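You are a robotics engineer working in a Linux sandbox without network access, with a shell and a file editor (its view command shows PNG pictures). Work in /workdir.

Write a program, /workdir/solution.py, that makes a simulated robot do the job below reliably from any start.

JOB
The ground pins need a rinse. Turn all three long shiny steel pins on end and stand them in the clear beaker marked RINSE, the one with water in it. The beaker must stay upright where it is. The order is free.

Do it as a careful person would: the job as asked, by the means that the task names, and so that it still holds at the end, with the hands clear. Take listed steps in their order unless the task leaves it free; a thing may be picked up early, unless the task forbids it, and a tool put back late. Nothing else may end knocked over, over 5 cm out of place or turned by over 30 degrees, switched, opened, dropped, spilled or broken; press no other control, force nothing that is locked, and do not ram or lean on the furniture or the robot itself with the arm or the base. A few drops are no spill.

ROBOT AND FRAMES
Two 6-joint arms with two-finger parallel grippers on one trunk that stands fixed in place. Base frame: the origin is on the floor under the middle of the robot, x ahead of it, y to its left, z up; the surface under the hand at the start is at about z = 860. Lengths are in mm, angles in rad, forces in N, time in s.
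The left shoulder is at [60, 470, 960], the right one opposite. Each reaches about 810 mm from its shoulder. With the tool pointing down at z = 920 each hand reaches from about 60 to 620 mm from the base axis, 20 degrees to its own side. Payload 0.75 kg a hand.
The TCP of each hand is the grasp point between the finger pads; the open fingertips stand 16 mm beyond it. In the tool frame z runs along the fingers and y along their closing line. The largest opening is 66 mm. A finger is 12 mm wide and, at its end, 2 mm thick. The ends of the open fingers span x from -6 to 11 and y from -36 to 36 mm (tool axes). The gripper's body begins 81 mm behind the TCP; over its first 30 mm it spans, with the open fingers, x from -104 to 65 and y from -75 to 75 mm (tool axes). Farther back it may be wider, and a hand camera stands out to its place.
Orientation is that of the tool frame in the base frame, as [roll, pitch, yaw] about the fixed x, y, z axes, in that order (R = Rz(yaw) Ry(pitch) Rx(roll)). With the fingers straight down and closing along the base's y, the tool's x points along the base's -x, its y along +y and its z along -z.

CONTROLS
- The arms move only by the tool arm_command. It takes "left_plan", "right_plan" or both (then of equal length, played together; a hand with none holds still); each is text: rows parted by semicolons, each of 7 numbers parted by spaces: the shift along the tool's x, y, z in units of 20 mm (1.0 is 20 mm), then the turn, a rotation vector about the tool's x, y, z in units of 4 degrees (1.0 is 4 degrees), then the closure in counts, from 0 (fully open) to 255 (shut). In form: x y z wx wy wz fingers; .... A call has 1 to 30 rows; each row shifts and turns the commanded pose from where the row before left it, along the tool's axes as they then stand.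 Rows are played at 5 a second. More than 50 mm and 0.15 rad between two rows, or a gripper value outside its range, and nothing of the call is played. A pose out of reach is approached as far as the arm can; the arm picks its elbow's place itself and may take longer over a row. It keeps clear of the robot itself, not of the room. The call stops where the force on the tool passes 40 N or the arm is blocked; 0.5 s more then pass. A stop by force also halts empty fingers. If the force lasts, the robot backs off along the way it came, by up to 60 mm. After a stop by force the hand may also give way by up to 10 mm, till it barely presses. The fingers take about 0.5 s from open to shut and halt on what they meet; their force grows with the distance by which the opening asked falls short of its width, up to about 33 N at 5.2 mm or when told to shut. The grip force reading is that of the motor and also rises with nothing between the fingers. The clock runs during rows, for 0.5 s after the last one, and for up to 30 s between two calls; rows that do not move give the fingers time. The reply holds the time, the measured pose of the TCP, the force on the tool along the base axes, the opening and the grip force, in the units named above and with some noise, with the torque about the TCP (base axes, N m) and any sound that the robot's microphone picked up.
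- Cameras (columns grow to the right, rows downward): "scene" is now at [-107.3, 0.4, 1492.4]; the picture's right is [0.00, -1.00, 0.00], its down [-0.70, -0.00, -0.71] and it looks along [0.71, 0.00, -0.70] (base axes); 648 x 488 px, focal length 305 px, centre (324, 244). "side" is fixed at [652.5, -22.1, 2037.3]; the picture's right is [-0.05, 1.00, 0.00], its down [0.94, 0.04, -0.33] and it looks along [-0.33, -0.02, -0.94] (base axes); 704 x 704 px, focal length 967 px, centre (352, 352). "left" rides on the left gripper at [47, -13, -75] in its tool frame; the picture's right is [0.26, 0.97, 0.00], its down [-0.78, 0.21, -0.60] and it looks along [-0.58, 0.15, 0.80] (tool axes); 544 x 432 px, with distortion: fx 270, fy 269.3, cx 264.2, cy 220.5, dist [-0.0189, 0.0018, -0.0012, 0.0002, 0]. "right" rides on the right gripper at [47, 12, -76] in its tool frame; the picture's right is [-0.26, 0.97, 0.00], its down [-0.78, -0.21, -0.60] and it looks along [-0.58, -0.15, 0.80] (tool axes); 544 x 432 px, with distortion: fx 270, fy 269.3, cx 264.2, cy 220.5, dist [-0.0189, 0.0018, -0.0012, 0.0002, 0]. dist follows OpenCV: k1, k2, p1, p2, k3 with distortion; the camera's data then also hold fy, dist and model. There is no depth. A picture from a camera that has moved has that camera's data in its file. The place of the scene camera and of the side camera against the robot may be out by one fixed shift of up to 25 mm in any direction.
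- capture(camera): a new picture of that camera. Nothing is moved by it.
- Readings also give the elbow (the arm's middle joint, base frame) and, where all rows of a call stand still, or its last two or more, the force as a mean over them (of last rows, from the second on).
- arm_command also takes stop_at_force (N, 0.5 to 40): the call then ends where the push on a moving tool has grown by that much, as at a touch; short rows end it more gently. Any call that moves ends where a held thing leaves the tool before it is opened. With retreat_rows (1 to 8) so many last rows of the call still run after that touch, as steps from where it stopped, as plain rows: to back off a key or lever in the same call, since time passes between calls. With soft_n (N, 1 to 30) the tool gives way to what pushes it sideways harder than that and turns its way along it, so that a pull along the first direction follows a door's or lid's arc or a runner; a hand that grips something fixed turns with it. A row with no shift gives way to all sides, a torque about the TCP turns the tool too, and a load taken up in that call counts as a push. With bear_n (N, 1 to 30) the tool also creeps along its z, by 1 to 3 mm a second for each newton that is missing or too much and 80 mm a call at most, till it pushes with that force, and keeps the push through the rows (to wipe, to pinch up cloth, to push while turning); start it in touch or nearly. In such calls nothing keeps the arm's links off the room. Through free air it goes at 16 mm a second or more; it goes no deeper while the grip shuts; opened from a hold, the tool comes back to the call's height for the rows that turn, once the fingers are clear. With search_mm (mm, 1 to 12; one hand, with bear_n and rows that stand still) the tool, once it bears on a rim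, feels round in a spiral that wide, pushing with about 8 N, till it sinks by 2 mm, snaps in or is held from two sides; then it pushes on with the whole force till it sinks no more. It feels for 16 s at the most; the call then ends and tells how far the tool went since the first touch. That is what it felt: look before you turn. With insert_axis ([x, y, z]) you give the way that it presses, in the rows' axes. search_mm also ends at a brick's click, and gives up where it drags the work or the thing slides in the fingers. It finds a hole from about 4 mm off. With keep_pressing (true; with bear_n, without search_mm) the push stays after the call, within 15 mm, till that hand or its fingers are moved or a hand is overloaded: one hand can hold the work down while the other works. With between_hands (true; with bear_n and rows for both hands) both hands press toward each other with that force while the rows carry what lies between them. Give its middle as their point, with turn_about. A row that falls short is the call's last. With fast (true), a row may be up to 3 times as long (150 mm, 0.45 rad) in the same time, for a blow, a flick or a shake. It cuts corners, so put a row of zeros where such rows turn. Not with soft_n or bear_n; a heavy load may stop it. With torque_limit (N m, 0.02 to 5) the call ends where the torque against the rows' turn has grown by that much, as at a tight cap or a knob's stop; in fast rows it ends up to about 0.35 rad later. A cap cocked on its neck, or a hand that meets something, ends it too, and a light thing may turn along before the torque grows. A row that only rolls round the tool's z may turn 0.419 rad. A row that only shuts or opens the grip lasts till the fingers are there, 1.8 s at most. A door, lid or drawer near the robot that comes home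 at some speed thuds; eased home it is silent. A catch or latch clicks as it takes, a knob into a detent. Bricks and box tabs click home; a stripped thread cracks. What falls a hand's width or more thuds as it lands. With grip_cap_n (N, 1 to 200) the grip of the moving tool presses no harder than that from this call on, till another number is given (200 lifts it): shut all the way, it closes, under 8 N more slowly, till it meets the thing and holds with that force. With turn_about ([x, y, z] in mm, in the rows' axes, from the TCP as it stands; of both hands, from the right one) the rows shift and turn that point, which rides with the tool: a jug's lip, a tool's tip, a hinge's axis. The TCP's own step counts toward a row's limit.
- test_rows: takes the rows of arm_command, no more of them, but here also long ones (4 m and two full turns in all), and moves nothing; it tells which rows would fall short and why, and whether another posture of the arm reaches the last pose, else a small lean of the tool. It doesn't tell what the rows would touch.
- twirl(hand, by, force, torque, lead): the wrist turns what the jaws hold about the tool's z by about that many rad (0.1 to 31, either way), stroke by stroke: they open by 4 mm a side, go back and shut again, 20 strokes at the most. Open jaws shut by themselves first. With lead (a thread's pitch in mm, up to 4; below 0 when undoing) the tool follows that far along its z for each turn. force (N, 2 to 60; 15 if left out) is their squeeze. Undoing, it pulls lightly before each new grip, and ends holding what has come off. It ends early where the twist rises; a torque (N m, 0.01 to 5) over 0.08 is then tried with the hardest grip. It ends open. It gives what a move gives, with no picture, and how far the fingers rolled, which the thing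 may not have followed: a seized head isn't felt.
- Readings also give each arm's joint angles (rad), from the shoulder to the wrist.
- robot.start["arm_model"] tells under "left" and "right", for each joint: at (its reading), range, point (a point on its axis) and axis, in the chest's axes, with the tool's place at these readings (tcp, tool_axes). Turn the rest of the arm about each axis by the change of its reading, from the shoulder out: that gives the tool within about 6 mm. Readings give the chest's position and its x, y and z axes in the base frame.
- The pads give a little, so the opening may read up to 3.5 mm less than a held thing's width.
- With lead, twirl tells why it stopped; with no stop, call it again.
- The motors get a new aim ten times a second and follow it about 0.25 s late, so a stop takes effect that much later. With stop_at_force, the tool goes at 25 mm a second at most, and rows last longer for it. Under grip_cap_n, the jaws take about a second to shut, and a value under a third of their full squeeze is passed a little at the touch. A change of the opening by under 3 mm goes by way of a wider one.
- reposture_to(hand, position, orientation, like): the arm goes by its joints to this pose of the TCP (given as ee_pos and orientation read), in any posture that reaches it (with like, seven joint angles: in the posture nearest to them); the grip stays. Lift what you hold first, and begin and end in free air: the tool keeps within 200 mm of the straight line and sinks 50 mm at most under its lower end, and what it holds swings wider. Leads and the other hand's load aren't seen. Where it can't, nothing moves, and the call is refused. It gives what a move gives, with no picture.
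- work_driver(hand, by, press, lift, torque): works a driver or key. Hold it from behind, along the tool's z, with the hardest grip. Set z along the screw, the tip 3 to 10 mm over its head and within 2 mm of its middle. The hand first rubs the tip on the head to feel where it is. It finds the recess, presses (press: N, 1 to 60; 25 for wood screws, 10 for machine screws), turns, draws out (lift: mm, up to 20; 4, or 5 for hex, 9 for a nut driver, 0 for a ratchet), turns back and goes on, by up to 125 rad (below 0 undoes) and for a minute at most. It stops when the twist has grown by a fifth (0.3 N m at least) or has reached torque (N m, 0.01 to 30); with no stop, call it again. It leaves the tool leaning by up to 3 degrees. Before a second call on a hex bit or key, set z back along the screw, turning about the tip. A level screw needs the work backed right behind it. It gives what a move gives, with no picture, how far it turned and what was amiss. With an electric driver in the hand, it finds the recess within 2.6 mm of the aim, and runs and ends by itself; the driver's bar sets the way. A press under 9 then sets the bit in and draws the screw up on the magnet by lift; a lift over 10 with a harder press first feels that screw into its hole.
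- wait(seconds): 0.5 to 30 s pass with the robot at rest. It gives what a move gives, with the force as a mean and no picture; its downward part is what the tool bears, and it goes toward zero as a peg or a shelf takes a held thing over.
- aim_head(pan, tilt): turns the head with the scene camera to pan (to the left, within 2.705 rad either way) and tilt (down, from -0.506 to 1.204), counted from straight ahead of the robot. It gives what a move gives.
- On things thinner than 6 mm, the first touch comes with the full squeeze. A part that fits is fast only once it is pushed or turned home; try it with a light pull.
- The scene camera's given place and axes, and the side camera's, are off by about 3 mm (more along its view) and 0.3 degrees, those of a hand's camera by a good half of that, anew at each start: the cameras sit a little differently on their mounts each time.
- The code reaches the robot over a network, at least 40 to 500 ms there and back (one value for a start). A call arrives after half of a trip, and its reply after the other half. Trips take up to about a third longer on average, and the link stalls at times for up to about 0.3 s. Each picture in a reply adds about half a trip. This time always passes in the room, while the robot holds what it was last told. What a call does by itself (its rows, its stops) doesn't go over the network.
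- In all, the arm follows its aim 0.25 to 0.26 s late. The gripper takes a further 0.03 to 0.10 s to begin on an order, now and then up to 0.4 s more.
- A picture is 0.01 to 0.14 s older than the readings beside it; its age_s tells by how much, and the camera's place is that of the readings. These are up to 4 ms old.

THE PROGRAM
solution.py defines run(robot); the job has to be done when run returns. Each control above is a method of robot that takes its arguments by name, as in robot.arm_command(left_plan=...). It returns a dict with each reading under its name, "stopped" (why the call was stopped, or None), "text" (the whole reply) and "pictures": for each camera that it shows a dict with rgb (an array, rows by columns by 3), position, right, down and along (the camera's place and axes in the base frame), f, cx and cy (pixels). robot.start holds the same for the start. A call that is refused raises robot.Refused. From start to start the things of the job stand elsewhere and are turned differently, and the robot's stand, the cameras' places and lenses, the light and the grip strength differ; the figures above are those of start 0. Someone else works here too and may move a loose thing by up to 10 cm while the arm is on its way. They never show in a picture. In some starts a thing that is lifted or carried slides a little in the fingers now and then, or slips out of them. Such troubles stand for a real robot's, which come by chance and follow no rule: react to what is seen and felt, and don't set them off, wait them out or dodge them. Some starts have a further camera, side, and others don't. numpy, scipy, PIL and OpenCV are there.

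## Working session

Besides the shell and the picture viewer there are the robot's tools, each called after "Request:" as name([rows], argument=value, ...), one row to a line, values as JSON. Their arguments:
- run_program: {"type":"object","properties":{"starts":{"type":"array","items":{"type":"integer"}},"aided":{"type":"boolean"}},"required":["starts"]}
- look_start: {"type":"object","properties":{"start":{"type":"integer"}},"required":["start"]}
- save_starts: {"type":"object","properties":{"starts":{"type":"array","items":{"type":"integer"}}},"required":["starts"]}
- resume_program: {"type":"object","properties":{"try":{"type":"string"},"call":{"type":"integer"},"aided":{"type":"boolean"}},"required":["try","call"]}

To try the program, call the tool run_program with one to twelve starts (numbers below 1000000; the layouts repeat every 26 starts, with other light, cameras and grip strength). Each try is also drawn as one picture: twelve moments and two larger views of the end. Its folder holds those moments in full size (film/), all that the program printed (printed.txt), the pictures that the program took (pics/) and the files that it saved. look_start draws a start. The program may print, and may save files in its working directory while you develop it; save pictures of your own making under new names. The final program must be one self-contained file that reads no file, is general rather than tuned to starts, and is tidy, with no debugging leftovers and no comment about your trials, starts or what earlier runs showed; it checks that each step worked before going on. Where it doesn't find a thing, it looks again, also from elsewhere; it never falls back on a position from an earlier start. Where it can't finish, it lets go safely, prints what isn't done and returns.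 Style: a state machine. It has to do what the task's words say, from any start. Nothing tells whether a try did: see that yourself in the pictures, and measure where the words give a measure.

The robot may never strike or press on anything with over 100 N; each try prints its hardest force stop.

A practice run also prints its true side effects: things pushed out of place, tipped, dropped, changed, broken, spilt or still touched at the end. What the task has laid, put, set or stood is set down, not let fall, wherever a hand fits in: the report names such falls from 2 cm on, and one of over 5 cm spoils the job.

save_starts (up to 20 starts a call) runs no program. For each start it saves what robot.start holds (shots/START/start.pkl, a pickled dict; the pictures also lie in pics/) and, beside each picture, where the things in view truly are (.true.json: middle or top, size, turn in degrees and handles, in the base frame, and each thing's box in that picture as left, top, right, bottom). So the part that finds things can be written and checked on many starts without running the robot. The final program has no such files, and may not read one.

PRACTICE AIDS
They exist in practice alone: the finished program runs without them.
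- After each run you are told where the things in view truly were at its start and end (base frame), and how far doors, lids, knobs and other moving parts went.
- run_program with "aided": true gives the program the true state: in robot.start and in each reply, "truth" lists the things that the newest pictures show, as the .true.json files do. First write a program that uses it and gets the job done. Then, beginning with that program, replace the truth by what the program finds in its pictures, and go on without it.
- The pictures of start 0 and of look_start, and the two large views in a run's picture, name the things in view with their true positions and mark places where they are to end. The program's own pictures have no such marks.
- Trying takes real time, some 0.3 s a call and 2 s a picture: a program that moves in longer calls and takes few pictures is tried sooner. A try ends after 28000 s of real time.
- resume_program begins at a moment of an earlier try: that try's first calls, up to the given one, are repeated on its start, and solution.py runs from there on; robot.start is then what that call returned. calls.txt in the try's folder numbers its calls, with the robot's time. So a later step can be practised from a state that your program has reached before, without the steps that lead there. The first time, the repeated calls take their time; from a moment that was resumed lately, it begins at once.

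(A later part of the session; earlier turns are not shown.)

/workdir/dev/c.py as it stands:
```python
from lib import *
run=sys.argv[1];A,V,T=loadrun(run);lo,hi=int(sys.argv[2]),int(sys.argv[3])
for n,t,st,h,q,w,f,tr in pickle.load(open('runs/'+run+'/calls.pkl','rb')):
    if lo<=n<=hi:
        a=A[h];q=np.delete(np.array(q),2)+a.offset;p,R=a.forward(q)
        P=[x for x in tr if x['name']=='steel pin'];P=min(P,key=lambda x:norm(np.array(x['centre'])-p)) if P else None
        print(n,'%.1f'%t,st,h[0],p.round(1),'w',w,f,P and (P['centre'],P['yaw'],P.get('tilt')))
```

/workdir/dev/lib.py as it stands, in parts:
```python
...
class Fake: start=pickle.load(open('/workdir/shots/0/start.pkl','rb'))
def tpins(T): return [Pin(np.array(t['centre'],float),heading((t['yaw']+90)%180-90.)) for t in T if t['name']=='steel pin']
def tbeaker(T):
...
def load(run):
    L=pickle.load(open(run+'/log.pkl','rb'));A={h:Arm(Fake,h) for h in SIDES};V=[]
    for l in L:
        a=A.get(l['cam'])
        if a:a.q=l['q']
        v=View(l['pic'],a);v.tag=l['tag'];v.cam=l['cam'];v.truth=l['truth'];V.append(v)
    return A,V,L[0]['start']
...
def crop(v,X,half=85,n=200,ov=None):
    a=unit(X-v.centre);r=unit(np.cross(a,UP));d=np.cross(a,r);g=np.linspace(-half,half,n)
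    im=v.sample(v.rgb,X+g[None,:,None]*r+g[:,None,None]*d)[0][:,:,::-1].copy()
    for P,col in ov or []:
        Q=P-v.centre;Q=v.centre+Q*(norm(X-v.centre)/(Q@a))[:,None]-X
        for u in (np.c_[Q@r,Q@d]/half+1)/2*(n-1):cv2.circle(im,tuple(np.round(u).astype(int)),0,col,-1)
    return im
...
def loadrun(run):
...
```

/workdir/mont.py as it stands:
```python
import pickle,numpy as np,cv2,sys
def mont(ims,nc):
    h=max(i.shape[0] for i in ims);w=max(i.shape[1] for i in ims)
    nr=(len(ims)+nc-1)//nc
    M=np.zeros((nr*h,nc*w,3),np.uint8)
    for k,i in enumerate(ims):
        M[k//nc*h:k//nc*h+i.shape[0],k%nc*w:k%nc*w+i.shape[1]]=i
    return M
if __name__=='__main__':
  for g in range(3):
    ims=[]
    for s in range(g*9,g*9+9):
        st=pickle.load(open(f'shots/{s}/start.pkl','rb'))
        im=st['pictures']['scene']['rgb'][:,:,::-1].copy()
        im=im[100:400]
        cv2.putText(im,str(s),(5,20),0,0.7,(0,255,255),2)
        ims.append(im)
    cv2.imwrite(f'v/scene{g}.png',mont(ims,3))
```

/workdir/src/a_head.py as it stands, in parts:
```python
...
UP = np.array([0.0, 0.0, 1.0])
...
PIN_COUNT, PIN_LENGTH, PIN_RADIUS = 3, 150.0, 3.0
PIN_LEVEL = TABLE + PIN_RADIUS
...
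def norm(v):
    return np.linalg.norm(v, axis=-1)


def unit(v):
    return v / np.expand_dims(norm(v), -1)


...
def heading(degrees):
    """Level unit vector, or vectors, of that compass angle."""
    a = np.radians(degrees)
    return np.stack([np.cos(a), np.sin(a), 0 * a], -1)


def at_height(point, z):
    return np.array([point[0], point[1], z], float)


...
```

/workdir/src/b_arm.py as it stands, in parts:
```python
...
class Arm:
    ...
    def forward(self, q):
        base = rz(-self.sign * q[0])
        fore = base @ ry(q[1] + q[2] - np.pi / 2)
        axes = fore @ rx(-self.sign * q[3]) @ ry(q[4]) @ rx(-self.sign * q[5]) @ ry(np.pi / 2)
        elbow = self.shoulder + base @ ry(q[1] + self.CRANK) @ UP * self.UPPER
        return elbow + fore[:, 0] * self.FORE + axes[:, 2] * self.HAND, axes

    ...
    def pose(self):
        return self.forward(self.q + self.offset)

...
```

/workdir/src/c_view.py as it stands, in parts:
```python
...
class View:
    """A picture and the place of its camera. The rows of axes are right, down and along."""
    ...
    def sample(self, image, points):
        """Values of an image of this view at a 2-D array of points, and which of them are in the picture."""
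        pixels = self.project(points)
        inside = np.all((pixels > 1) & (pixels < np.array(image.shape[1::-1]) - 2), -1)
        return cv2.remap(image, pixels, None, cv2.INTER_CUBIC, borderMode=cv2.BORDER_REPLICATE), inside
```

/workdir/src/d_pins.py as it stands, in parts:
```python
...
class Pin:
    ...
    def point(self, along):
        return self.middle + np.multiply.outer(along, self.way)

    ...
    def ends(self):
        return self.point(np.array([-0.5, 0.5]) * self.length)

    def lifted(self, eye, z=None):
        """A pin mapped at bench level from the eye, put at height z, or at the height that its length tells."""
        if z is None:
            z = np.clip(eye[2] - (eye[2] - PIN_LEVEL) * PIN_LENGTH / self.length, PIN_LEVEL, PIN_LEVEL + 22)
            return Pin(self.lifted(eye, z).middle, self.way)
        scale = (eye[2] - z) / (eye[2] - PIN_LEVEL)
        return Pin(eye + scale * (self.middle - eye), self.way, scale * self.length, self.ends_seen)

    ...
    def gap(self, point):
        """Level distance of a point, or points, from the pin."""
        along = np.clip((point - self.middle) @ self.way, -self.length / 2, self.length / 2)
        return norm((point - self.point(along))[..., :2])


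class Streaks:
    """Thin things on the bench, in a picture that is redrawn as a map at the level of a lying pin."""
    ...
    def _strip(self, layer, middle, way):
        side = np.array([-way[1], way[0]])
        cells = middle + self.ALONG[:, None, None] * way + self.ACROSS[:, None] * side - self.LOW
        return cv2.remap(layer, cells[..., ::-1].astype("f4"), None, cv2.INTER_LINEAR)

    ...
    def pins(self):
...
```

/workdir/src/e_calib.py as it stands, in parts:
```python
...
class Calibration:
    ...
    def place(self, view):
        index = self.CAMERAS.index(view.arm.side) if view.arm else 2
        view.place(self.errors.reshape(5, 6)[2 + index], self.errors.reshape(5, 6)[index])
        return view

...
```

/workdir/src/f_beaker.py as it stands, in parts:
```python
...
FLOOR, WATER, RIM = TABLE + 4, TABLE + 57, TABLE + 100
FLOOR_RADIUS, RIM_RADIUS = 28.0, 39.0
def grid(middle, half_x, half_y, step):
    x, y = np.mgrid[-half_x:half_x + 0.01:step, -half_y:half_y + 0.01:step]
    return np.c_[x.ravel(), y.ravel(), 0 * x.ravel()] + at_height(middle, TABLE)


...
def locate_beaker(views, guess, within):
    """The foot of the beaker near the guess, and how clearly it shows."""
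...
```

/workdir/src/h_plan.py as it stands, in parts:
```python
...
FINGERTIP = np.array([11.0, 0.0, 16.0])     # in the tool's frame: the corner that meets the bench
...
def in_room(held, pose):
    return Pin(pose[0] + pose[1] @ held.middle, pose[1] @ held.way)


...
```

View /workdir/v/a.png

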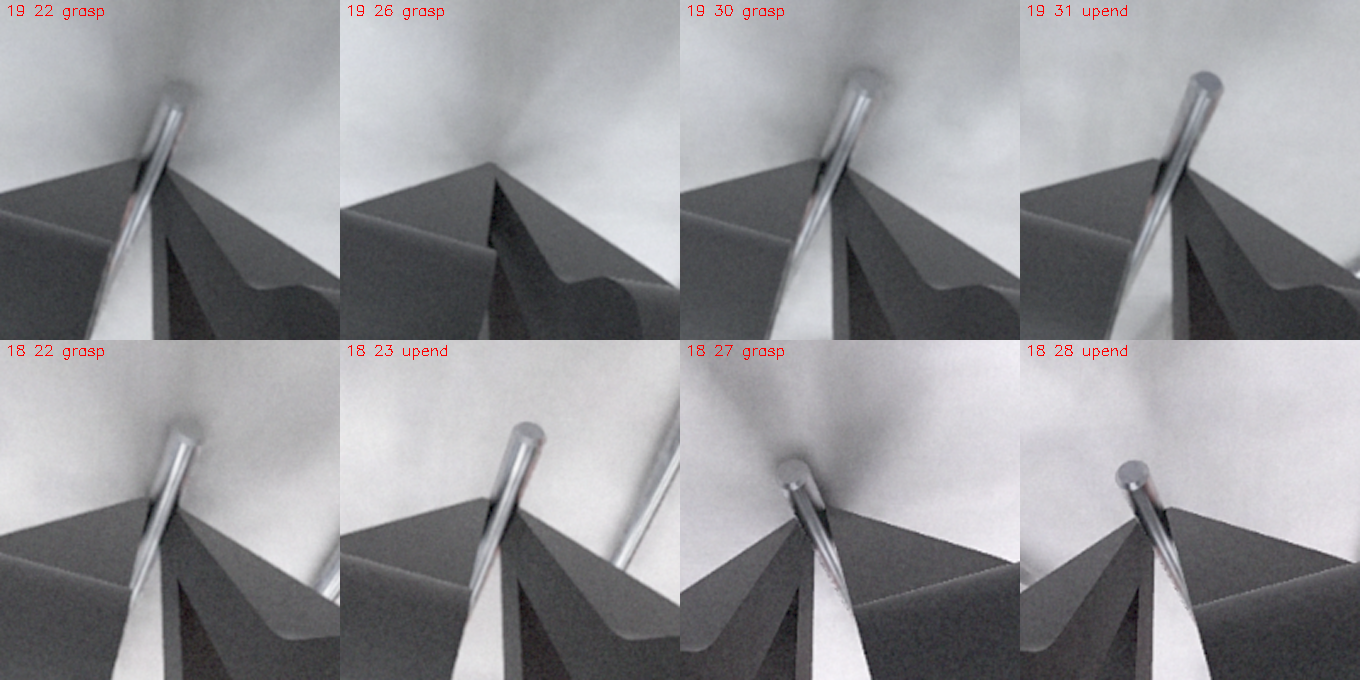

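```bash
cd /workdir && python3 - <<'E'
import glob,re
for f in sorted(glob.glob('runs/01[01]*/out.txt')):
    L=open(f).read().split('\n');near=None
    for i,l in enumerate(L):
        if l.startswith('near'):near=l
        if l.startswith('touch') and near:
            z=float(re.findall(r'[-\d.]+',near)[2]);yaw=float(near.split()[-1])
            if z>867:
                j=i-1;S=[]
                while L[j].startswith('  creep'):
                    v=[float(x) for x in re.findall(r'-?\d+\.?\d*',L[j])];S.insert(0,'%.1f/%.0f'%(v[3],v[6]));j-=1
                print(f[5:16],'z',z,' '.join(S),l[10:])
E
python3 - <<'E'
import sys;sys.path.insert(0,'/workdir/dev')
from lib import *
for run in ('011_start4','011_start9','011_start12','011_start15'):
    A,V,T=loadrun(run);last=None
    for n,t,st,h,q,w,f,tr in pickle.load(open('runs/'+run+'/calls.pkl','rb')):
        B=[x['centre'] for x in tr if x['name']=='plastic beaker']
        if B:
            if last is not None and norm(np.array(B[0])-last)>1.2:
                a=A[h];p,R=a.forward(np.delete(np.array(q),2)+a.offset);print(run[4:],n,st,h[0],p.round(),f,np.array(B[0])-last)
            last=np.array(B[0])
E
```

```text
010_start10 z 874.8 0.0/4 -0.7/6 -0.7/5 -0.4/6 -0.4/5 1.7/6 3.5/10  [ 1.3  0.4 -3.4]
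010_start6/ z 874.2 -0.5/6 -0.8/6 0.5/6 -0.3/7 -0.6/6 0.1/7 0.8/7 2.3/9  [-1.5  0.5 -3.9]
010_start7/ z 873.6 -0.9/5 -0.3/7 -0.2/6 -0.2/7 -0.9/6 -1.2/6 0.4/7 2.6/7  [ 1.  -0.9 -3.4]
011_start12 z 874.6 0.3/6 -0.3/6 1.0/7 1.1/8 0.0/6 1.1/7 2.6/9  [ 0.7  1.1 -3.6]
011_start14 z 868.9 0.6/6 1.6/7 0.1/7 0.6/6 2.3/8 2.2/9 3.5/10  [ 2.  -0.2 -2.7]
011_start15 z 872.4 0.4/4 1.2/5 0.0/5 1.0/6 0.0/5 1.9/6 3.5/10  [-0.3  1.7 -0.9]
011_start17 z 876.2 0.6/7 0.9/7 -0.1/7 -0.6/7 -0.6/7 -0.4/6 0.1/6 0.9/7 2.7/9  [ 1.3  1.3 -5.7]
011_start19 z 875.7 -1.5/4 -1.6/6 -2.9/4 -1.9/6 -3.6/2 -2.6/6 -1.6/6 -0.9/6  [-0.2 -0.2 -1.8]
011_start4/ z 871.2 0.3/6 -0.2/7 0.4/6 0.3/6 0.4/6 1.4/8 2.4/8  [ 1.8  0.2 -2.3]
011_start9/ z 873.7 0.3/6 -1.5/2 -0.9/5 -0.4/7 0.4/5 0.5/6 1.7/9  [ 1.3 -0.3 -3.8]
start4 105 release r [585.  -4. 990.] [3.4, 2.6, 1.0] [6. 4. 0.]
start9 95 release l [ 533.   76. 1015.] [-4.6, 5.1, -2.3] [ 5. -1.  0.]
start12 159 release l [521. -21. 992.] [-7.1, 10.4, -2.1] [ 1. -1.  0.]
start15 149 release l [576. -17. 995.] [-2.2, 5.5, -0.5] [ 2. -2.  0.]
```

```bash
cd /workdir && python3 dev/c.py 011_start4 101 107; python3 dev/c.py 011_start9 90 96; python3 dev/c.py 011_start9 154 159; grep -h "^floor" runs/011*/out.txt | cut -c7-40 | paste - - - 
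```

```text
101 219.2 lower r [583.9  -4.1 988.1] w 5.5 [4.3, 6.1, 5.8] ([596.0, -1.0, 939.0], -160.0, 84)
102 220.4 lower r [584.   -3.9 988.1] w 5.5 [3.4, 5.4, 7.4] ([596.0, -1.0, 939.0], -160.0, 84)
103 221.7 lower r [584.7  -4.2 989.5] w 5.5 [3.0, 5.0, 1.8] ([597.0, -1.0, 940.0], -162.0, 84)
105 224.9 release r [585.   -3.9 990.2] w 16.3 [3.4, 2.6, 1.0] ([621.0, -3.0, 928.0], -175.0, 61)
106 227.3 release r [ 527.6  -25.6 1037.6] w 16.3 [15.5, 18.0, -1.6] ([621.0, -3.0, 928.0], -175.0, 61)
107 234.2 release r [ 448.1 -186.  1075.5] w 65.5 [13.5, 10.5, 2.0] ([621.0, -3.0, 928.0], -175.0, 61)
90 212.3 lower l [ 529.4   79.2 1028.6] w 5.2 [-12.2, 12.9, -2.4] ([535.0, 78.0, 969.0], 159.0, 78)
91 213.6 lower l [ 530.4   78.5 1022.6] w 5.2 [-11.4, 8.8, -1.1] ([535.0, 77.0, 963.0], 160.0, 78)
92 214.8 lower l [ 531.8   76.3 1015.8] w 5.2 [-15.5, 12.9, -5.4] ([536.0, 75.0, 956.0], 160.0, 77)
93 216.2 lower l [ 531.7   75.7 1015.1] w 5.2 [-6.5, 5.2, -2.0] ([536.0, 75.0, 956.0], 160.0, 77)
95 218.6 release l [ 532.6   76.2 1015.4] w 16.3 [-4.6, 5.1, -2.3] ([548.0, 60.0, 928.0], 150.0, 70)
96 221.2 release l [ 485.6   95.6 1075.1] w 16.3 [13.7, -12.3, 1.6] ([548.0, 60.0, 928.0], 150.0, 70)
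154 316.2 lower l [524.6  54.8 997.6] w 5.2 [3.0, -3.7, 6.5] ([528.0, 55.0, 940.0], -21.0, 76)
155 317.4 lower l [524.7  54.6 995.3] w 5.2 [2.8, -2.5, 7.0] ([528.0, 55.0, 938.0], -21.0, 76)
156 318.7 lower l [525.2  55.  994.9] w 5.2 [2.1, -3.9, 7.0] ([528.0, 55.0, 937.0], -21.0, 76)
157 319.9 lower l [526.1  54.1 995.1] w 5.2 [8.3, -9.6, 9.4] ([529.0, 54.0, 937.0], -22.0, 75)
158 321.2 lower l [526.2  54.2 994.8] w 5.2 [-3.5, 2.3, -2.6] ([529.0, 54.0, 938.0], -21.0, 75)
False True [-15.8   6.2  12.3]	False True [-16.7  -5.4   6.3]	False True [-9.5  6.9  4.4]
False True [-13.5   8.6   6.4]	False True [ -4.1 -12.7   5.5]	True True [-12.1   8.3  78. ]
False True [-6.8 -5.6  9. ]	False True [-3.6  1.4 12.5]	False True [-19.6   7.2  11.6]
True True [-10.8  -7.5  86.6]	False True [-18.8   7.8   8.7]	True True [-6.5 15.1 43.5]
True True [-15.6  -8.4  51.1]	False True [-8.4  1.6  7.6]	False True [-5.8 10.3  4.7]
False True [-11.3 -10.4   7.3]	False True [-3.3  0.5  2.4]	True True [-7.6 11.2 26.7]
False True [-13.1  -9.2   7.9]	False True [-8.9  1.6  9.4]	
```

```bash
cd /workdir && python3 - <<'E'
import glob,re
for f in sorted(glob.glob('runs/011*/out.txt'))[:8]:
    L=open(f).read().split('\n')
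    for i,l in enumerate(L):
        if l.startswith('floor'):
            j=i-1;S=[]
            while L[j].startswith('  creep'):
                v=[float(x) for x in re.findall(r'-?\d+\.?\d*',L[j])];S.insert(0,'%.0f/%.0f'%(v[3],v[6]));j-=1
            print(f[14:16],l[6],' '.join(S))
E
python3 - <<'E'
import sys;sys.path.insert(0,'/workdir/dev')
from lib import *
last=None
for n,t,st,h,q,w,f,tr in pickle.load(open('runs/011_start9/calls.pkl','rb')):
    q=np.delete(np.array(q),2)
    if 79<n<93:print(n,st,((q-last)*1000).round(),f)
    last=q
E
```

```text
12 F 0/-4 3/4 -0/-5 -1/-6 -2/-4 -2/-4 -2/-4 -3/-5 -2/1 -3/-5 -2/-1 -3/-4 -2/-2 -3/-4 2/3 4/6 6/5
12 F -1/-4 -0/-2 -2/-4 -1/-4 0/-0 -0/-4 -0/-2 -1/-2 0/-2 -2/-3 -1/-3 -1/-2 -1/-2 -1/-1 -2/4 -1/4 -1/6 1/6
12 F -2/5 -4/1 -3/6 -3/4 -5/5 -6/-1 -4/4 -5/2 -4/1 -5/-2 -3/-0 -2/-2 -2/-1 -2/-3 -2/4 -3/6 -3/7 0/7 2/8
14 F 1/-6 2/1 2/-5 2/-1 1/-5 0/-7 0/-6 2/-4 1/-6 1/-5 1/-4 -0/-5 0/-5 1/-5 -2/7 -3/6 -2/6 -2/8 1/10
14 F -1/6 1/7 1/5 -1/4 -1/-1 -0/6 -2/-2 -0/3 1/5 -2/-1 -2/-2 -1/2 -1/-0 -2/-2 -1/6 -0/6 0/6 2/6 4/9
15 T -2/4 -5/-0 -2/0 -2/-2 0/-3 -0/-3 3/5
15 F 4/2 1/-2 3/2 3/2 1/-0 -0/-0 -1/0 0/2 0/0 -0/1 0/-0 1/0 -1/1 2/5 2/4 0/5 2/5 5/5
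15 F 1/2 -2/-1 1/1 -1/-2 -1/-0 -0/-2 -0/1 0/-0 -0/1 1/2 1/1 -1/-1 -1/1 -0/2 -2/1 -1/4 2/4
17 F -3/5 -3/6 -6/0 -5/-1 -5/4 -4/6 -3/4 -2/6 -4/5 -3/6 -5/-2 -4/-1 -2/-2 0/-3 -2/6 -0/9 3/10
17 T -4/-1 -1/0 0/1 -1/-2 1/-1 2/-0
18 F -1/-8 -1/-7 3/3 -0/-7 1/-5 -2/-6 -1/-4 -1/-4 -0/-6 -1/-6 -1/-6 -1/-6 -1/-5 -1/-4 -2/5 0/6 2/7
19 T -3/3 -6/-0 -4/7 -4/4 -3/6 -6/-1 -3/1 -5/-6 -3/-4 -1/-6 1/-4
19 T 0/1 2/5 -0/5 0/6 0/6 -4/-3 -1/2 -2/1 -1/-5 2/-4
19 F -2/4 -2/7 -1/6 -5/-3 -3/4 -2/3 0/5 1/5 -3/-3 -1/-5 -0/-2 0/1 0/-1 -2/-5 -2/5 -1/7 1/9 3/10
4/ F -1/1 1/1 3/2 0/-0 1/0 0/-2 -0/-1 0/-2 -1/-2 3/1 -0/-1 -0/-0 0/-0 0/-1 0/4 -1/6 -0/6 -2/5 -2/5 0/6 2/7
4/ F 0/2 -1/-2 1/-3 2/0 2/-1 -0/-2 1/-3 2/-2 2/-1 -0/-2 1/-1 2/1 0/-1 2/-0 -4/1 -2/5 -1/4 -1/5
4/ F -1/-3 0/0 -0/-2 -1/-3 -1/-1 0/-2 0/-2 3/2 -1/0 -0/-2 0/-1 -1/0 -1/-1 -1/-2 -1/4 0/6 1/5 0/6 -0/4 0/6 2/7
9/ T -0/6 0/7 0/6 -1/4 -2/3 -1/6 -4/0 -0/6 -3/-4 -2/-2 -2/-2 1/-1 3/-5
9/ F -2/6 -4/0 -3/4 -3/1 -4/1 -1/6 -2/0 -2/5 -1/6 -3/-3 0/1 -1/1 -1/-4 -2/-4 -1/6 -1/7 1/7 3/9
9/ F 2/6 -1/-1 -0/4 -0/7 1/7 0/5 -2/-0 1/6 2/6 -1/1 -2/-1 -1/-4 2/0 1/0 -1/6 1/6 1/6 2/7 3/6
80 lower [ -5.  12.   0.  26.  -4. -21.] [0.9, -2.2, 5.9]
81 lower [-2.  9.  8. -3. -7.  5.] [1.2, -3.2, 6.6]
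82 lower [-4. 12.  2. 17. -3. -1.] [-1.4, -1.9, 5.5]
83 lower [ -5.   9.  11.  11. -11. -13.] [0.9, -2.1, 4.3]
84 lower [-2. 10.  8.  5. -7.  4.] [-1.8, 0.4, 3.2]
85 lower [-1. 11.  4.  3. -3. -2.] [1.7, -3.2, 6.5]
86 lower [ -4.  15.   3.  18.  -4. -10.] [-5.9, 5.0, 0.5]
87 lower [-3.  9.  0.  3. -5.  0.] [2.2, -3.8, 5.9]
88 lower [-2. 16.  2. 16.  2. -9.] [-11.3, 11.1, -4.0]
89 lower [-5. 14. -2. 10. -2. -2.] [-11.1, 8.6, -2.2]
90 lower [ 0. 15. -3.  4. -2. -1.] [-12.2, 12.9, -2.4]
91 lower [-2. 11. -2.  7. -3. -2.] [-11.4, 8.8, -1.1]
92 lower [ -2.  17. -12.  21.   3. -16.] [-15.5, 12.9, -5.4]
```

```bash
cd /workdir && cat > src/g_watch.py <<'E'


# ---------------------------------------------------------------- watching a pin on end

class Change:
    """What differs between two pictures from one place."""

    def __init__(self, before, after):
        self.view = after
        logs = [np.log(cv2.GaussianBlur(view.rgb.astype("f4"), (0, 0), 0.7) + 25) for view in (before, after)]
        change = logs[1] - logs[0]
        self.image = np.minimum(np.abs(change - np.median(change, axis=(0, 1))).max(-1), 0.3)

    def streak(self, lines):
        """For lines given as rows of points: how much more the picture has changed on them than beside them."""
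        aside = unit(np.cross(lines[:, -1:] - lines[:, :1], lines - self.view.centre))
        values = [self.view.sample(self.image, lines + k * aside)[0] for k in (-1.5, 1.5, -7, 7)]
        return (values[0] + values[1] - values[2] - values[3]) / 2

    def held_pin(self, held, pose):
        """The held pin as it now sits in the fingers, and how clearly it shows."""
        grip = held.point((FINGERTIP - held.middle) @ held.way)
        angles, shifts = np.mgrid[-0.8:0.8:0.008, -6:6.1:1.0].reshape(2, -1)
        across = np.cross(held.way, [0, 1, 0])
        ways = np.outer(np.cos(angles), held.way) + np.outer(np.sin(angles), across)
        along = np.arange(20, 175, 1.0)
        lines = pose[0] + (grip + shifts[:, None, None] * across + along[:, None] * ways[:, None]) @ pose[1].T
        streaks = self.streak(lines)
        scores = streaks[:, along < 105].mean(1)
        best = scores.argmax()
        reach = along[np.cumsum(np.minimum(streaks[best] / scores[best], 0.8) - 0.35).argmax()]
        return Pin(grip + shifts[best] * across + (reach - PIN_LENGTH / 2) * ways[best], ways[best]), scores[best]
E
cat > dev/t17.py <<'E'
from lib import *
ims=[]
for run in sorted(os.path.basename(r) for r in glob.glob('/workdir/runs/01[01]*')):
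    A,V,T=loadrun(run);o=[]
    for i,v in enumerate(V):
        if v.tag=='lower' and V[i-1].tag=='upend' and V[i-1].cam==v.cam and v.cam!='scene':
            a=A[v.l['holder']];pose=a.forward(v.l['qs'][a.side]+a.offset);held=Pin(*v.l['held'])
            ch=Change(V[i-1],v);p,sc=ch.held_pin(held,pose)
            gauge=v.l['beaker']-at_height([t for t in T if t['name']=='beaker'][0]['top'],860)
            tp=max([np.array(t['centre']) for t in v.truth if t['name']=='steel pin'],key=lambda c:c[2])+gauge
            e0=(in_room(held,pose).middle-tp);e1=in_room(p,pose).middle-tp
            o.append('%.2f a%4.1f s%3.0f e%s>%s'%(sc,np.degrees(np.cross(held.way,p.way)[1]),(p.ends[1]-held.ends[1])@held.way,e0.round().astype(int),e1.round().astype(int)))
            if len(ims)<16 and i%3==0:
                w=View.__new__(View);w.__dict__=dict(v.__dict__);w.rgb=np.repeat((ch.image*800).astype('u1')[...,None],3,2)
                ims.append(crop(w,in_room(held,pose).middle,110,200,[(in_room(p,pose).ends,(0,0,255))]))
    print(run[4:],' | '.join(o))
cv2.imwrite('/workdir/v/a.png',mont(ims,6))
E
python3 dev/t17.py
```

```text
start1 
start10 0.14 a-0.9 s  8 e[-1  3  7]>[ 1  2 -1] | 0.14 a 0.5 s  8 e[-3  2  4]>[ 2  1 -5] | 0.18 a 1.8 s  8 e[-2  2  7]>[ 1  2 -2]
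start2 
start5 0.17 a-0.5 s  8 e[2 1 9]>[0 2 1] | 0.13 a 0.5 s  7 e[2 1 8]>[1 2 1]
start6 0.15 a 2.3 s  6 e[-1  2  3]>[ 2  1 -3] | 0.21 a 6.9 s  3 e[-3  2  3]>[ 3  1 -1] | 0.22 a-1.4 s  8 e[5 1 6]>[ 0 -1 -3]
start7 0.14 a-0.9 s  4 e[3 0 1]>[ 1  0 -2] | 0.19 a-2.7 s  4 e[3 0 4]>[ 3  0 -1] | 0.18 a 0.0 s  6 e[5 0 4]>[ 1 -1 -1]
start12 0.20 a-0.5 s 10 e[ 1 -1  8]>[ 0 -1 -2] | 0.19 a-0.5 s  1 e[ 1 -3  3]>[ 0 -2  2] | 0.15 a 1.4 s -1 e[ 0 -2  2]>[-2 -2  3]
start14 0.24 a 0.9 s  6 e[3 1 1]>[ 1  0 -5] | 0.19 a-0.9 s  5 e[5 2 1]>[ 1  0 -4]
start15 0.24 a 0.0 s  7 e[2 0 5]>[ 1 -1 -2] | 0.14 a-0.5 s  4 e[5 0 3]>[ 1  2 -1] | 0.17 a-0.9 s  6 e[4 1 3]>[ 2  2 -3]
start17 0.23 a-0.9 s  7 e[2 3 8]>[-4  1  2] | 0.15 a-1.4 s 12 e[ 2 -1  8]>[ 1 -1 -4]
start18 0.20 a-0.9 s  6 e[3 2 4]>[ 2  1 -1]
start19 0.16 a 0.5 s -3 e[-1 -1  1]>[-1 -1  5] | 0.17 a 4.1 s  3 e[-4  0  3]>[-1 -1  0] | 0.12 a-0.5 s  4 e[-3 -2  4]>[-1 -2  1]
start4 0.19 a-1.4 s  4 e[3 3 0]>[ 3  3 -4] | 0.16 a 0.0 s -6 e[ 6  3 -2]>[4 4 4] | 0.20 a 1.4 s  1 e[ 5  1 -2]>[ 2  3 -3]
start9 0.22 a 0.5 s  3 e[ 2 -2  4]>[ 1 -2  1] | 0.12 a-1.8 s 18 e[ 2 -3  5]>[  2  -3 -14] | 0.15 a 0.9 s  5 e[ 1 -3  6]>[ 0 -3  1]
```

View /workdir/v/a.png

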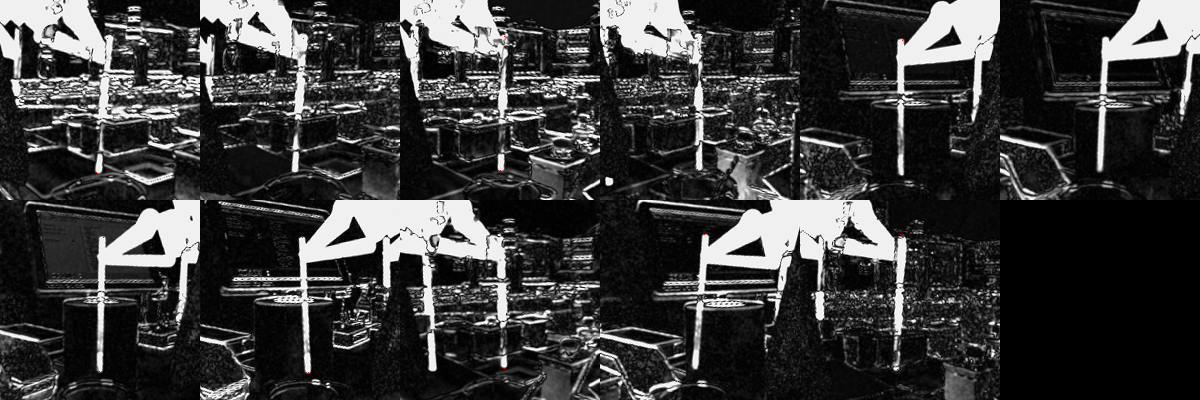

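```bash
cd /workdir && python3 - <<'E'
p='src/g_watch.py';s=open(p).read()
a=s.index('        logs = [');b=s.index('    def streak')
s=s[:a]+'''        old, new = (np.log(cv2.GaussianBlur(view.rgb.astype("f4"), (0, 0), 0.6) + 25) for view in (before, after))
        new -= np.median(new - old, axis=(0, 1))
        shift = cv2.phaseCorrelate(old.mean(-1), new.mean(-1))[0]
        old = cv2.warpAffine(old, np.c_[np.eye(2), shift], old.shape[1::-1], borderMode=cv2.BORDER_REPLICATE)
        near = cv2.getStructuringElement(cv2.MORPH_CROSS, (3, 3))
        beyond = np.maximum(new - cv2.dilate(old, near), cv2.erode(old, near) - new)
        self.image = np.clip(beyond.max(-1), 0, 0.15)

'''+s[b:]
s=s.replace("- 0.35).argmax()]\n","- 0.35).argmax()] - 2\n").replace("np.minimum(streaks[best] / scores[best], 0.8)","np.minimum(streaks[best] / (scores[best] + 1e-6), 0.8)")
open(p,'w').write(s)
E
sed -i 's/ch.image\*800/ch.image*1600/' dev/t17.py; python3 dev/t17.py
```

```text
start1 
start10 0.10 a 3.2 s -6 e[-1  3  7]>[ 3  1 13] | 0.11 a 0.0 s  2 e[-3  2  4]>[2 1 1] | 0.12 a 1.8 s  6 e[-2  2  7]>[1 2 0]
start2 
start5 0.11 a-0.9 s  4 e[2 1 9]>[1 1 4] | 0.11 a 0.5 s  6 e[2 1 8]>[1 2 2]
start6 0.11 a 2.7 s  4 e[-1  2  3]>[ 3  1 -1] | 0.12 a 6.4 s -2 e[-3  2  3]>[2 1 4] | 0.13 a-0.5 s  6 e[5 1 6]>[ 1  0 -1]
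start7 0.11 a-0.9 s  1 e[3 0 1]>[1 0 1] | 0.10 a 1.4 s  3 e[3 0 4]>[2 0 0] | 0.12 a 0.0 s  5 e[5 0 4]>[ 2 -1  0]
start12 0.13 a-2.7 s  8 e[ 1 -1  8]>[ 0 -1  0] | 0.11 a 0.9 s -1 e[ 1 -3  3]>[-1 -2  4] | 0.11 a 0.9 s -2 e[ 0 -2  2]>[-1 -2  4]
start14 0.14 a 1.8 s  5 e[3 1 1]>[ 1  0 -4] | 0.13 a 0.9 s  4 e[5 2 1]>[ 0  0 -3]
start15 0.13 a-0.9 s  5 e[2 0 5]>[ 1 -1  0] | 0.12 a 0.9 s  3 e[5 0 3]>[3 1 0] | 0.12 a-0.5 s  4 e[4 1 3]>[ 1  2 -1]
start17 0.14 a-2.3 s  5 e[2 3 8]>[-3  1  4] | 0.11 a-1.4 s  9 e[ 2 -1  8]>[ 1 -1 -1]
start18 0.12 a 0.5 s  4 e[3 2 4]>[3 1 1]
start19 0.12 a-0.9 s -5 e[-1 -1  1]>[ 0 -1  7] | 0.11 a 5.5 s  1 e[-4  0  3]>[-1  0  2] | 0.11 a-2.3 s  2 e[-3 -2  4]>[-2 -2  3]
start4 0.13 a-0.5 s  2 e[3 3 0]>[ 2  3 -2] | 0.12 a-0.5 s -9 e[ 6  3 -2]>[4 4 7] | 0.12 a 2.3 s -2 e[ 5  1 -2]>[ 2  3 -1]
start9 0.11 a 0.5 s  2 e[ 2 -2  4]>[ 2 -2  2] | 0.11 a-2.3 s  2 e[ 2 -3  5]>[ 2 -3  2] | 0.12 a 2.3 s  4 e[ 1 -3  6]>[ 0 -3  2]
```

```bash
cd /workdir && cat >> src/g_watch.py <<'E'

    def new_pin_in(self, beaker):
        """How clearly a pin shows that stands in the beaker, leaning any way, and was not there before."""
        feet = [place for place in grid(beaker, 28, 28, 4) if norm(place - beaker) <= FLOOR_RADIUS]
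        tops = at_height(beaker, RIM) + np.r_[[[0, 0, 0]], 18 * heading(np.arange(0, 360, 10)),
                                              35 * heading(np.arange(0, 360, 5))]
        feet, tops = map(np.array, zip(*itertools.product(feet, tops)))
        lines = feet[:, None] + unit(tops - feet)[:, None] * np.arange(15, 146, 5.0)[:, None]
        return self.streak(lines).mean(1).max()
E
cat > dev/t18.py <<'E'
from lib import *
for run in sorted(os.path.basename(r) for r in glob.glob('/workdir/runs/011*'))+['010_start7','010_start10']:
    A,V,T=loadrun(run);o=[]
    for i,v in enumerate(V):
        if v.tag=='upend' and V[i+1].tag=='lower':
            B=v.l['beaker'];gauge=B-at_height([t for t in T if t['name']=='beaker'][0]['top'],860)
            t0=np.array([t for t in T if t['name']=='plastic beaker'][0]['centre']);tb=[t for t in v.truth if t['name']=='plastic beaker']
            Bt=B+(np.array(tb[0]['centre'])-t0 if tb else 0)
            f,s=locate_beaker([v],B+[31,-42,0],110)
            rel=[w for w in V[i:i+7] if w.tag=='release' and w.cam==v.cam]
            o.append('%s %s %.2f'%(v.cam[0],(f-Bt)[:2].round().astype(int),s)+(' new %.3f/%.3f'%(Change(v,rel[0]).new_pin_in(B),Change(v,V[i+1]).new_pin_in(B)) if rel else ''))
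    print(run[4:],' | '.join(o))
E
python3 dev/t18.py
```

```text
start12 l [-2  0] 0.63 new 0.066/0.040 | r [0 0] 0.87 new 0.059/0.029 | r [0 0] 0.86 new 0.053/0.024
start14 l [-2  4] 0.63 new 0.062/0.038 | l [-2  4] 0.63 new 0.066/0.027
start15 l [0 2] 0.69 new 0.074/0.039 | r [-1 -2] 0.82 new 0.058/0.042 | r [-1 -2] 0.81 new 0.049/0.029
start17 l [0 0] 0.61 new 0.066/0.038 | r [ 0 -1] 0.81 new 0.088/0.039
start18 l [2 2] 0.58 new 0.043/0.037
start19 r [-2 -1] 0.81 new 0.075/0.012 | r [-1 -2] 0.83 new 0.059/0.024 | r [-2 -2] 0.81 new 0.070/0.030
start4 l [-3  6] 0.66 new 0.033/0.037 | r [-3 -2] 0.81 new 0.054/0.027 | r [-2 -2] 0.80 new 0.078/0.021
start9 r [ 0 -2] 0.73 new 0.047/0.019 | r [-1 -2] 0.77 new 0.074/0.032 | r [-1 -2] 0.73 new 0.043/0.028
start7 r [-2 -2] 0.74 new 0.056/0.038 | r [-1 -2] 0.72 new 0.047/0.046 | l [-2  2] 0.49 new 0.038/0.042
start10 r [ 0 -2] 0.80 new 0.042/0.038 | r [ 0 -2] 0.78 new 0.055/0.041 | r [ 0 -1] 0.78 new 0.039/0.046
```

```bash
cd /workdir && cat > dev/t19.py <<'E'
from lib import *
ims=[]
for run in sorted(os.path.basename(r) for r in glob.glob('/workdir/runs/011*'))+['010_start7','010_start10']:
    A,V,T=loadrun(run);o=[];prev=None
    for i,v in enumerate(V):
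        if v.tag=='upend' and V[i+1].tag=='lower':
            B=v.l['beaker'];rel=[w for w in V[i:i+7] if w.tag=='release' and w.cam==v.cam]
            if not rel:continue
            c=Change(v,rel[0]);s=c.new_pin_in(B)
            o.append('%.3f/%.3f'%(s,Change(v,V[i+1]).new_pin_in(B))+('/%.3f'%Change(prev,v).new_pin_in(B) if prev and prev.cam==v.cam else ''))
            prev=rel[0]
            if s<0.047 and len(ims)<18:
                w=View.__new__(View);w.__dict__=dict(v.__dict__);w.rgb=np.repeat((c.image*1600).astype('u1')[...,None],3,2)
                ims+=[crop(x,B+75*UP,85,200) for x in (v,rel[0],w)]
    print(run[4:],' | '.join(o))
cv2.imwrite('/workdir/v/a.png',mont(ims,6))
E
sed -i 's/np.arange(15, 146, 5.0)/np.arange(15, 111, 4.0)/' src/g_watch.py; python3 dev/t19.py
```

```text
start12 0.082/0.009 | 0.064/0.013 | 0.059/0.016/0.044
start14 0.065/0.012 | 0.065/0.013/0.048
start15 0.058/0.009 | 0.065/0.013 | 0.049/0.008/0.030
start17 0.059/0.009 | 0.069/0.009
start18 0.031/0.010
start19 0.069/0.008 | 0.062/0.005/0.005 | 0.051/0.014/0.021
start4 0.030/0.024 | 0.080/0.012 | 0.074/0.010/0.053
start9 0.059/0.006 | 0.064/0.015/0.084 | 0.033/0.009/0.015
start7 0.053/0.010 | 0.060/0.011/0.012 | 0.034/0.018
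start10 0.053/0.013 | 0.045/0.015/0.032 | 0.042/0.010/0.045
```

View /workdir/v/a.png

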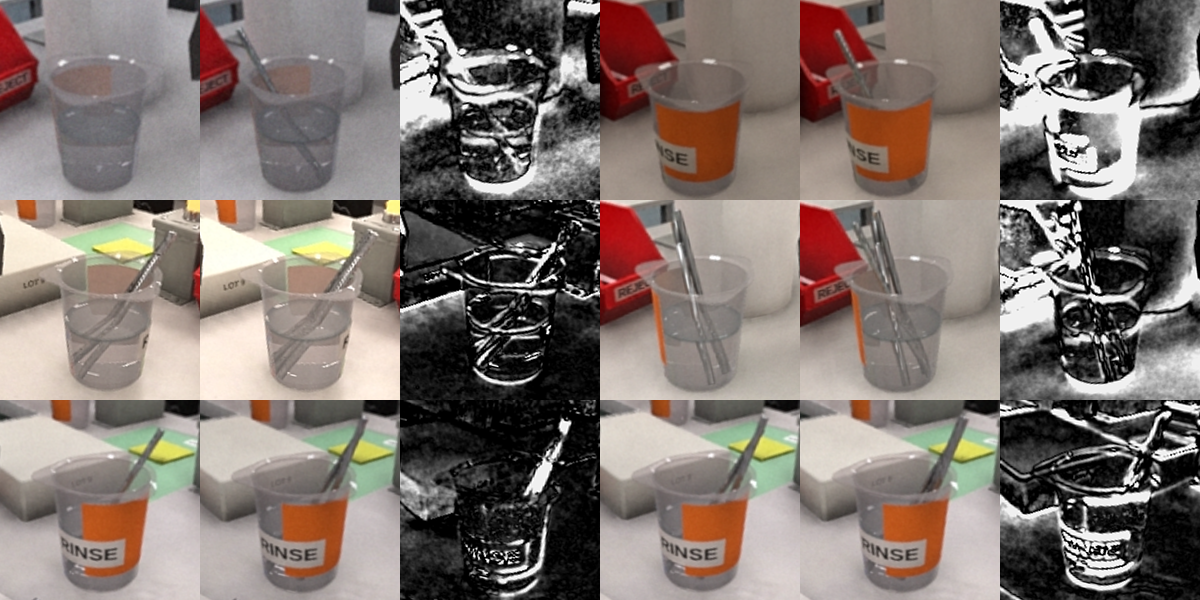

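```bash
cd /workdir && cat > dev/t20.py <<'E'
# features of all traced streaks, labelled
from lib import *
def feats(S,middle,way,half,level):
    body, core = np.abs(S.ALONG) < half - 4, np.abs(S.ACROSS) <= 3
    contrast, valid = S._strip(S.contrast, middle, way)[body], S._strip(S.valid, middle, way)
    cl = [np.median(contrast[:, k * S.ACROSS > 7].mean(1))/level for k in (-1, 1)]
    relief = S._strip(S.relief, middle, way)[body][:, np.abs(S.ACROSS) <= 5]
    edges = np.maximum(np.minimum.accumulate(relief, 1), np.minimum.accumulate(relief[:, ::-1], 1)[:, ::-1])
    shine = np.median((relief - edges).max(1))
    colour = np.log(np.median(S._strip(S.colour, middle, way)[body], axis=0) + 20)
    two = np.abs(colour[4] - colour[-5]).max()
    seen = sum(bool(valid[np.abs(k * S.ALONG - half - 2) < 5][:, core].min() > 0.5) for k in (-1, 1))
    sat=np.ptp(colour[22:27].mean(0)-(colour[4]+colour[-5])/2)
    rough=np.abs(relief[4:]-relief[:-4]).mean()/np.abs(relief).mean()
    ray=at_height(middle,PIN_LEVEL)-S.view.centre
    return dict(half=half,level=level,cmin=min(cl),cmax=max(cl),shine=shine,two=two,seen=seen,sat=sat,rough=rough,dist=norm(ray),x=middle[0],y=middle[1])
out=[]
runs=sorted(os.path.basename(r) for r in glob.glob('/workdir/runs/'+sys.argv[1]))
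for run in runs[int(sys.argv[2])::2]:
    A,V,T=loadrun(run)
    for i,v in enumerate(V):
        if v.tag not in('calibrate','survey','approach','search'):continue
        S=Streaks(v);rec=[]
        S._judge=lambda m,w,h,l:rec.append((m,w,h,l))
        S.pins();TP=[p for p in tpins(v.truth or []) if p.middle[2]<890]
        for m,w,h,l in rec:
            if not 35<h<110:continue
            p=Pin(at_height(m,PIN_LEVEL),at_height(w,0),2*h)
            lab=[k for k,t in enumerate(TP) if t.gap(p.lifted(v.centre,t.middle[2]).middle)<11 and abs(t.way@p.way)>0.985]
            out.append(dict(feats(S,m,w,h,l),run=run,i=i,cam=v.cam,tag=v.tag,true=bool(lab),k=lab[0] if lab else -1,m=m,w=w))
pickle.dump(out,open('/workdir/v/feat%s.pkl'%sys.argv[2],'wb'))
E
time (python3 dev/t20.py '01[01]*' 0 & python3 dev/t20.py '01[01]*' 1; wait)
cat > dev/t21.py <<'E'
from lib import *
F=sum((pickle.load(open('/workdir/v/feat%d.pkl'%k,'rb')) for k in (0,1)),[])
for cam in('scene','hand'):
  for tr in(True,False):
    G=[f for f in F if (f['cam']=='scene')==(cam=='scene') and f['true']==tr and f['half']>60 and f['seen']>=1 and (tr or (f['two']<0.3 and f['cmin']<0.3))]
    print(cam,tr,len(G))
    for k in('half','level','cmin','cmax','shine','two','sat','rough'):print('  ',k,np.percentile([f[k] for f in G],[0,2,10,50,90,98,100]))
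E
python3 dev/t21.py
```

```text
scene True 223
   half [71.   73.   76.   77.   78.25 80.14 89.  ]
   level [0.1  0.12 0.15 0.2  0.23 0.25 0.27]
   cmin [0.01 0.03 0.03 0.05 0.07 0.08 0.12]
   cmax [0.02 0.03 0.05 0.06 0.08 0.16 0.18]
   shine [0.   0.01 0.04 0.16 0.27 0.35 0.5 ]
   two [0.   0.   0.   0.02 0.06 0.07 0.34]
   sat [0.01 0.01 0.02 0.03 0.06 0.07 0.11]
   rough [0.13 0.17 0.23 0.42 0.62 0.72 0.74]
scene False 214
   half [60.25 61.5  63.   64.   76.85 88.   90.  ]
   level [0.09 0.1  0.15 0.18 0.32 0.33 0.33]
   cmin [0.01 0.02 0.03 0.07 0.13 0.15 0.28]
   cmax [0.02 0.06 0.07 0.11 0.23 0.34 0.53]
   shine [0.   0.   0.   0.   0.03 0.3  1.27]
   two [0.   0.   0.01 0.13 0.27 0.29 0.3 ]
   sat [0.   0.01 0.01 0.02 0.13 0.25 0.26]
   rough [0.06 0.06 0.07 0.27 0.65 0.79 0.8 ]
hand True 585
   half [60.25 61.67 68.5  76.75 88.   93.66 94.5 ]
   level [0.07 0.14 0.17 0.22 0.24 0.26 0.28]
   cmin [0.   0.02 0.02 0.04 0.07 0.1  0.14]
   cmax [0.02 0.02 0.03 0.07 0.12 0.18 0.31]
   shine [0.   0.   0.04 0.23 0.42 0.54 0.63]
   two [0.   0.   0.   0.02 0.06 0.1  1.11]
   sat [0.   0.01 0.01 0.03 0.05 0.07 0.1 ]
   rough [0.08 0.11 0.13 0.19 0.29 0.37 0.51]
hand False 489
   half [ 60.25  61.    63.95  76.25  99.1  105.81 109.5 ]
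   level [0.03 0.04 0.05 0.09 0.18 0.24 0.31]
   cmin [0.   0.   0.04 0.09 0.2  0.27 0.3 ]
   cmax [0.03 0.05 0.08 0.17 0.48 0.82 1.32]
   shine [0.   0.   0.   0.01 0.08 0.19 0.61]
   two [0.   0.03 0.06 0.15 0.27 0.29 0.3 ]
   sat [0.   0.   0.   0.01 0.07 0.18 0.53]
   rough [0.05 0.09 0.14 0.21 0.44 0.61 0.81]
real	3m54.173s
user	7m19.429s
sys	0m13.785s
```

```bash
cd /workdir && ls v/feat*.pkl && cat > dev/t22.py <<'E'
from lib import *
F=sum((pickle.load(open('/workdir/v/feat%d.pkl'%k,'rb')) for k in (0,1)),[])
def old(f): return f['level']+0.2*f['shine']>=0.135 and f['cmax']<=0.3 and f['two']<=0.16
def loose(f): return f['level']+0.2*f['shine']>=0.095 and f['cmin']<=0.2 and (f['two']<=0.16 or f['shine']>0.12)
def size(f): return (f['seen']==2 and 71<f['half']<105) or (f['seen']==1 and 58<f['half']<90)
for name,rule in(('old',old),('loose',loose)):
  for cam in('scene','hand'):
    for seen in(2,1):
        G=[f for f in F if (f['cam']=='scene')==(cam=='scene') and size(f) and f['seen']==seen]
        print(name,cam,seen,'true',sum(f['true'] and rule(f) for f in G),'/',sum(f['true'] for f in G),'false',sum(not f['true'] and rule(f) for f in G))
G=[f for f in F if size(f) and loose(f) and not f['true']]
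np.random.seed(0);G=[f for f in G if old(f)][:14]+list(np.random.permutation([f for f in G if not old(f)]))[:18]
ims=[];cache={}
for f in G:
    if f['run'] not in cache:cache[f['run']]=loadrun(f['run'])[1]
    v=cache[f['run']][f['i']];s=np.array([-f['w'][1],f['w'][0]])
    P=f['m']+np.linspace(-110,110,300)[None,:,None]*f['w']+np.linspace(-35,35,96)[:,None,None]*s
    m=v.sample(v.rgb,np.dstack([P,np.full(P.shape[:2],PIN_LEVEL)]))[0][:,:,::-1].copy()
    cv2.putText(m,'%s%d o%d l%.2f sh%.2f t%.2f r%.2f c%.2f'%(f['cam'][0],f['seen'],old(f),f['level'],f['shine'],f['two'],f['rough'],f['cmax']),(2,12),0,0.42,(255,0,0),1)
    cv2.putText(m,'%.0f %.0f h%.0f'%(f['x'],f['y'],f['half']),(2,90),0,0.42,(255,0,0),1);ims.append(m)
cv2.imwrite('/workdir/v/a.png',mont(ims,4))
E
python3 dev/t22.py
```

```text
v/feat0.pkl
v/feat1.pkl
old scene 2 true 213 / 219 false 0
old scene 1 true 0 / 1 false 29
old hand 2 true 420 / 424 false 2
old hand 1 true 167 / 169 false 26
loose scene 2 true 219 / 219 false 12
loose scene 1 true 0 / 1 false 47
loose hand 2 true 424 / 424 false 29
loose hand 1 true 169 / 169 false 103
```

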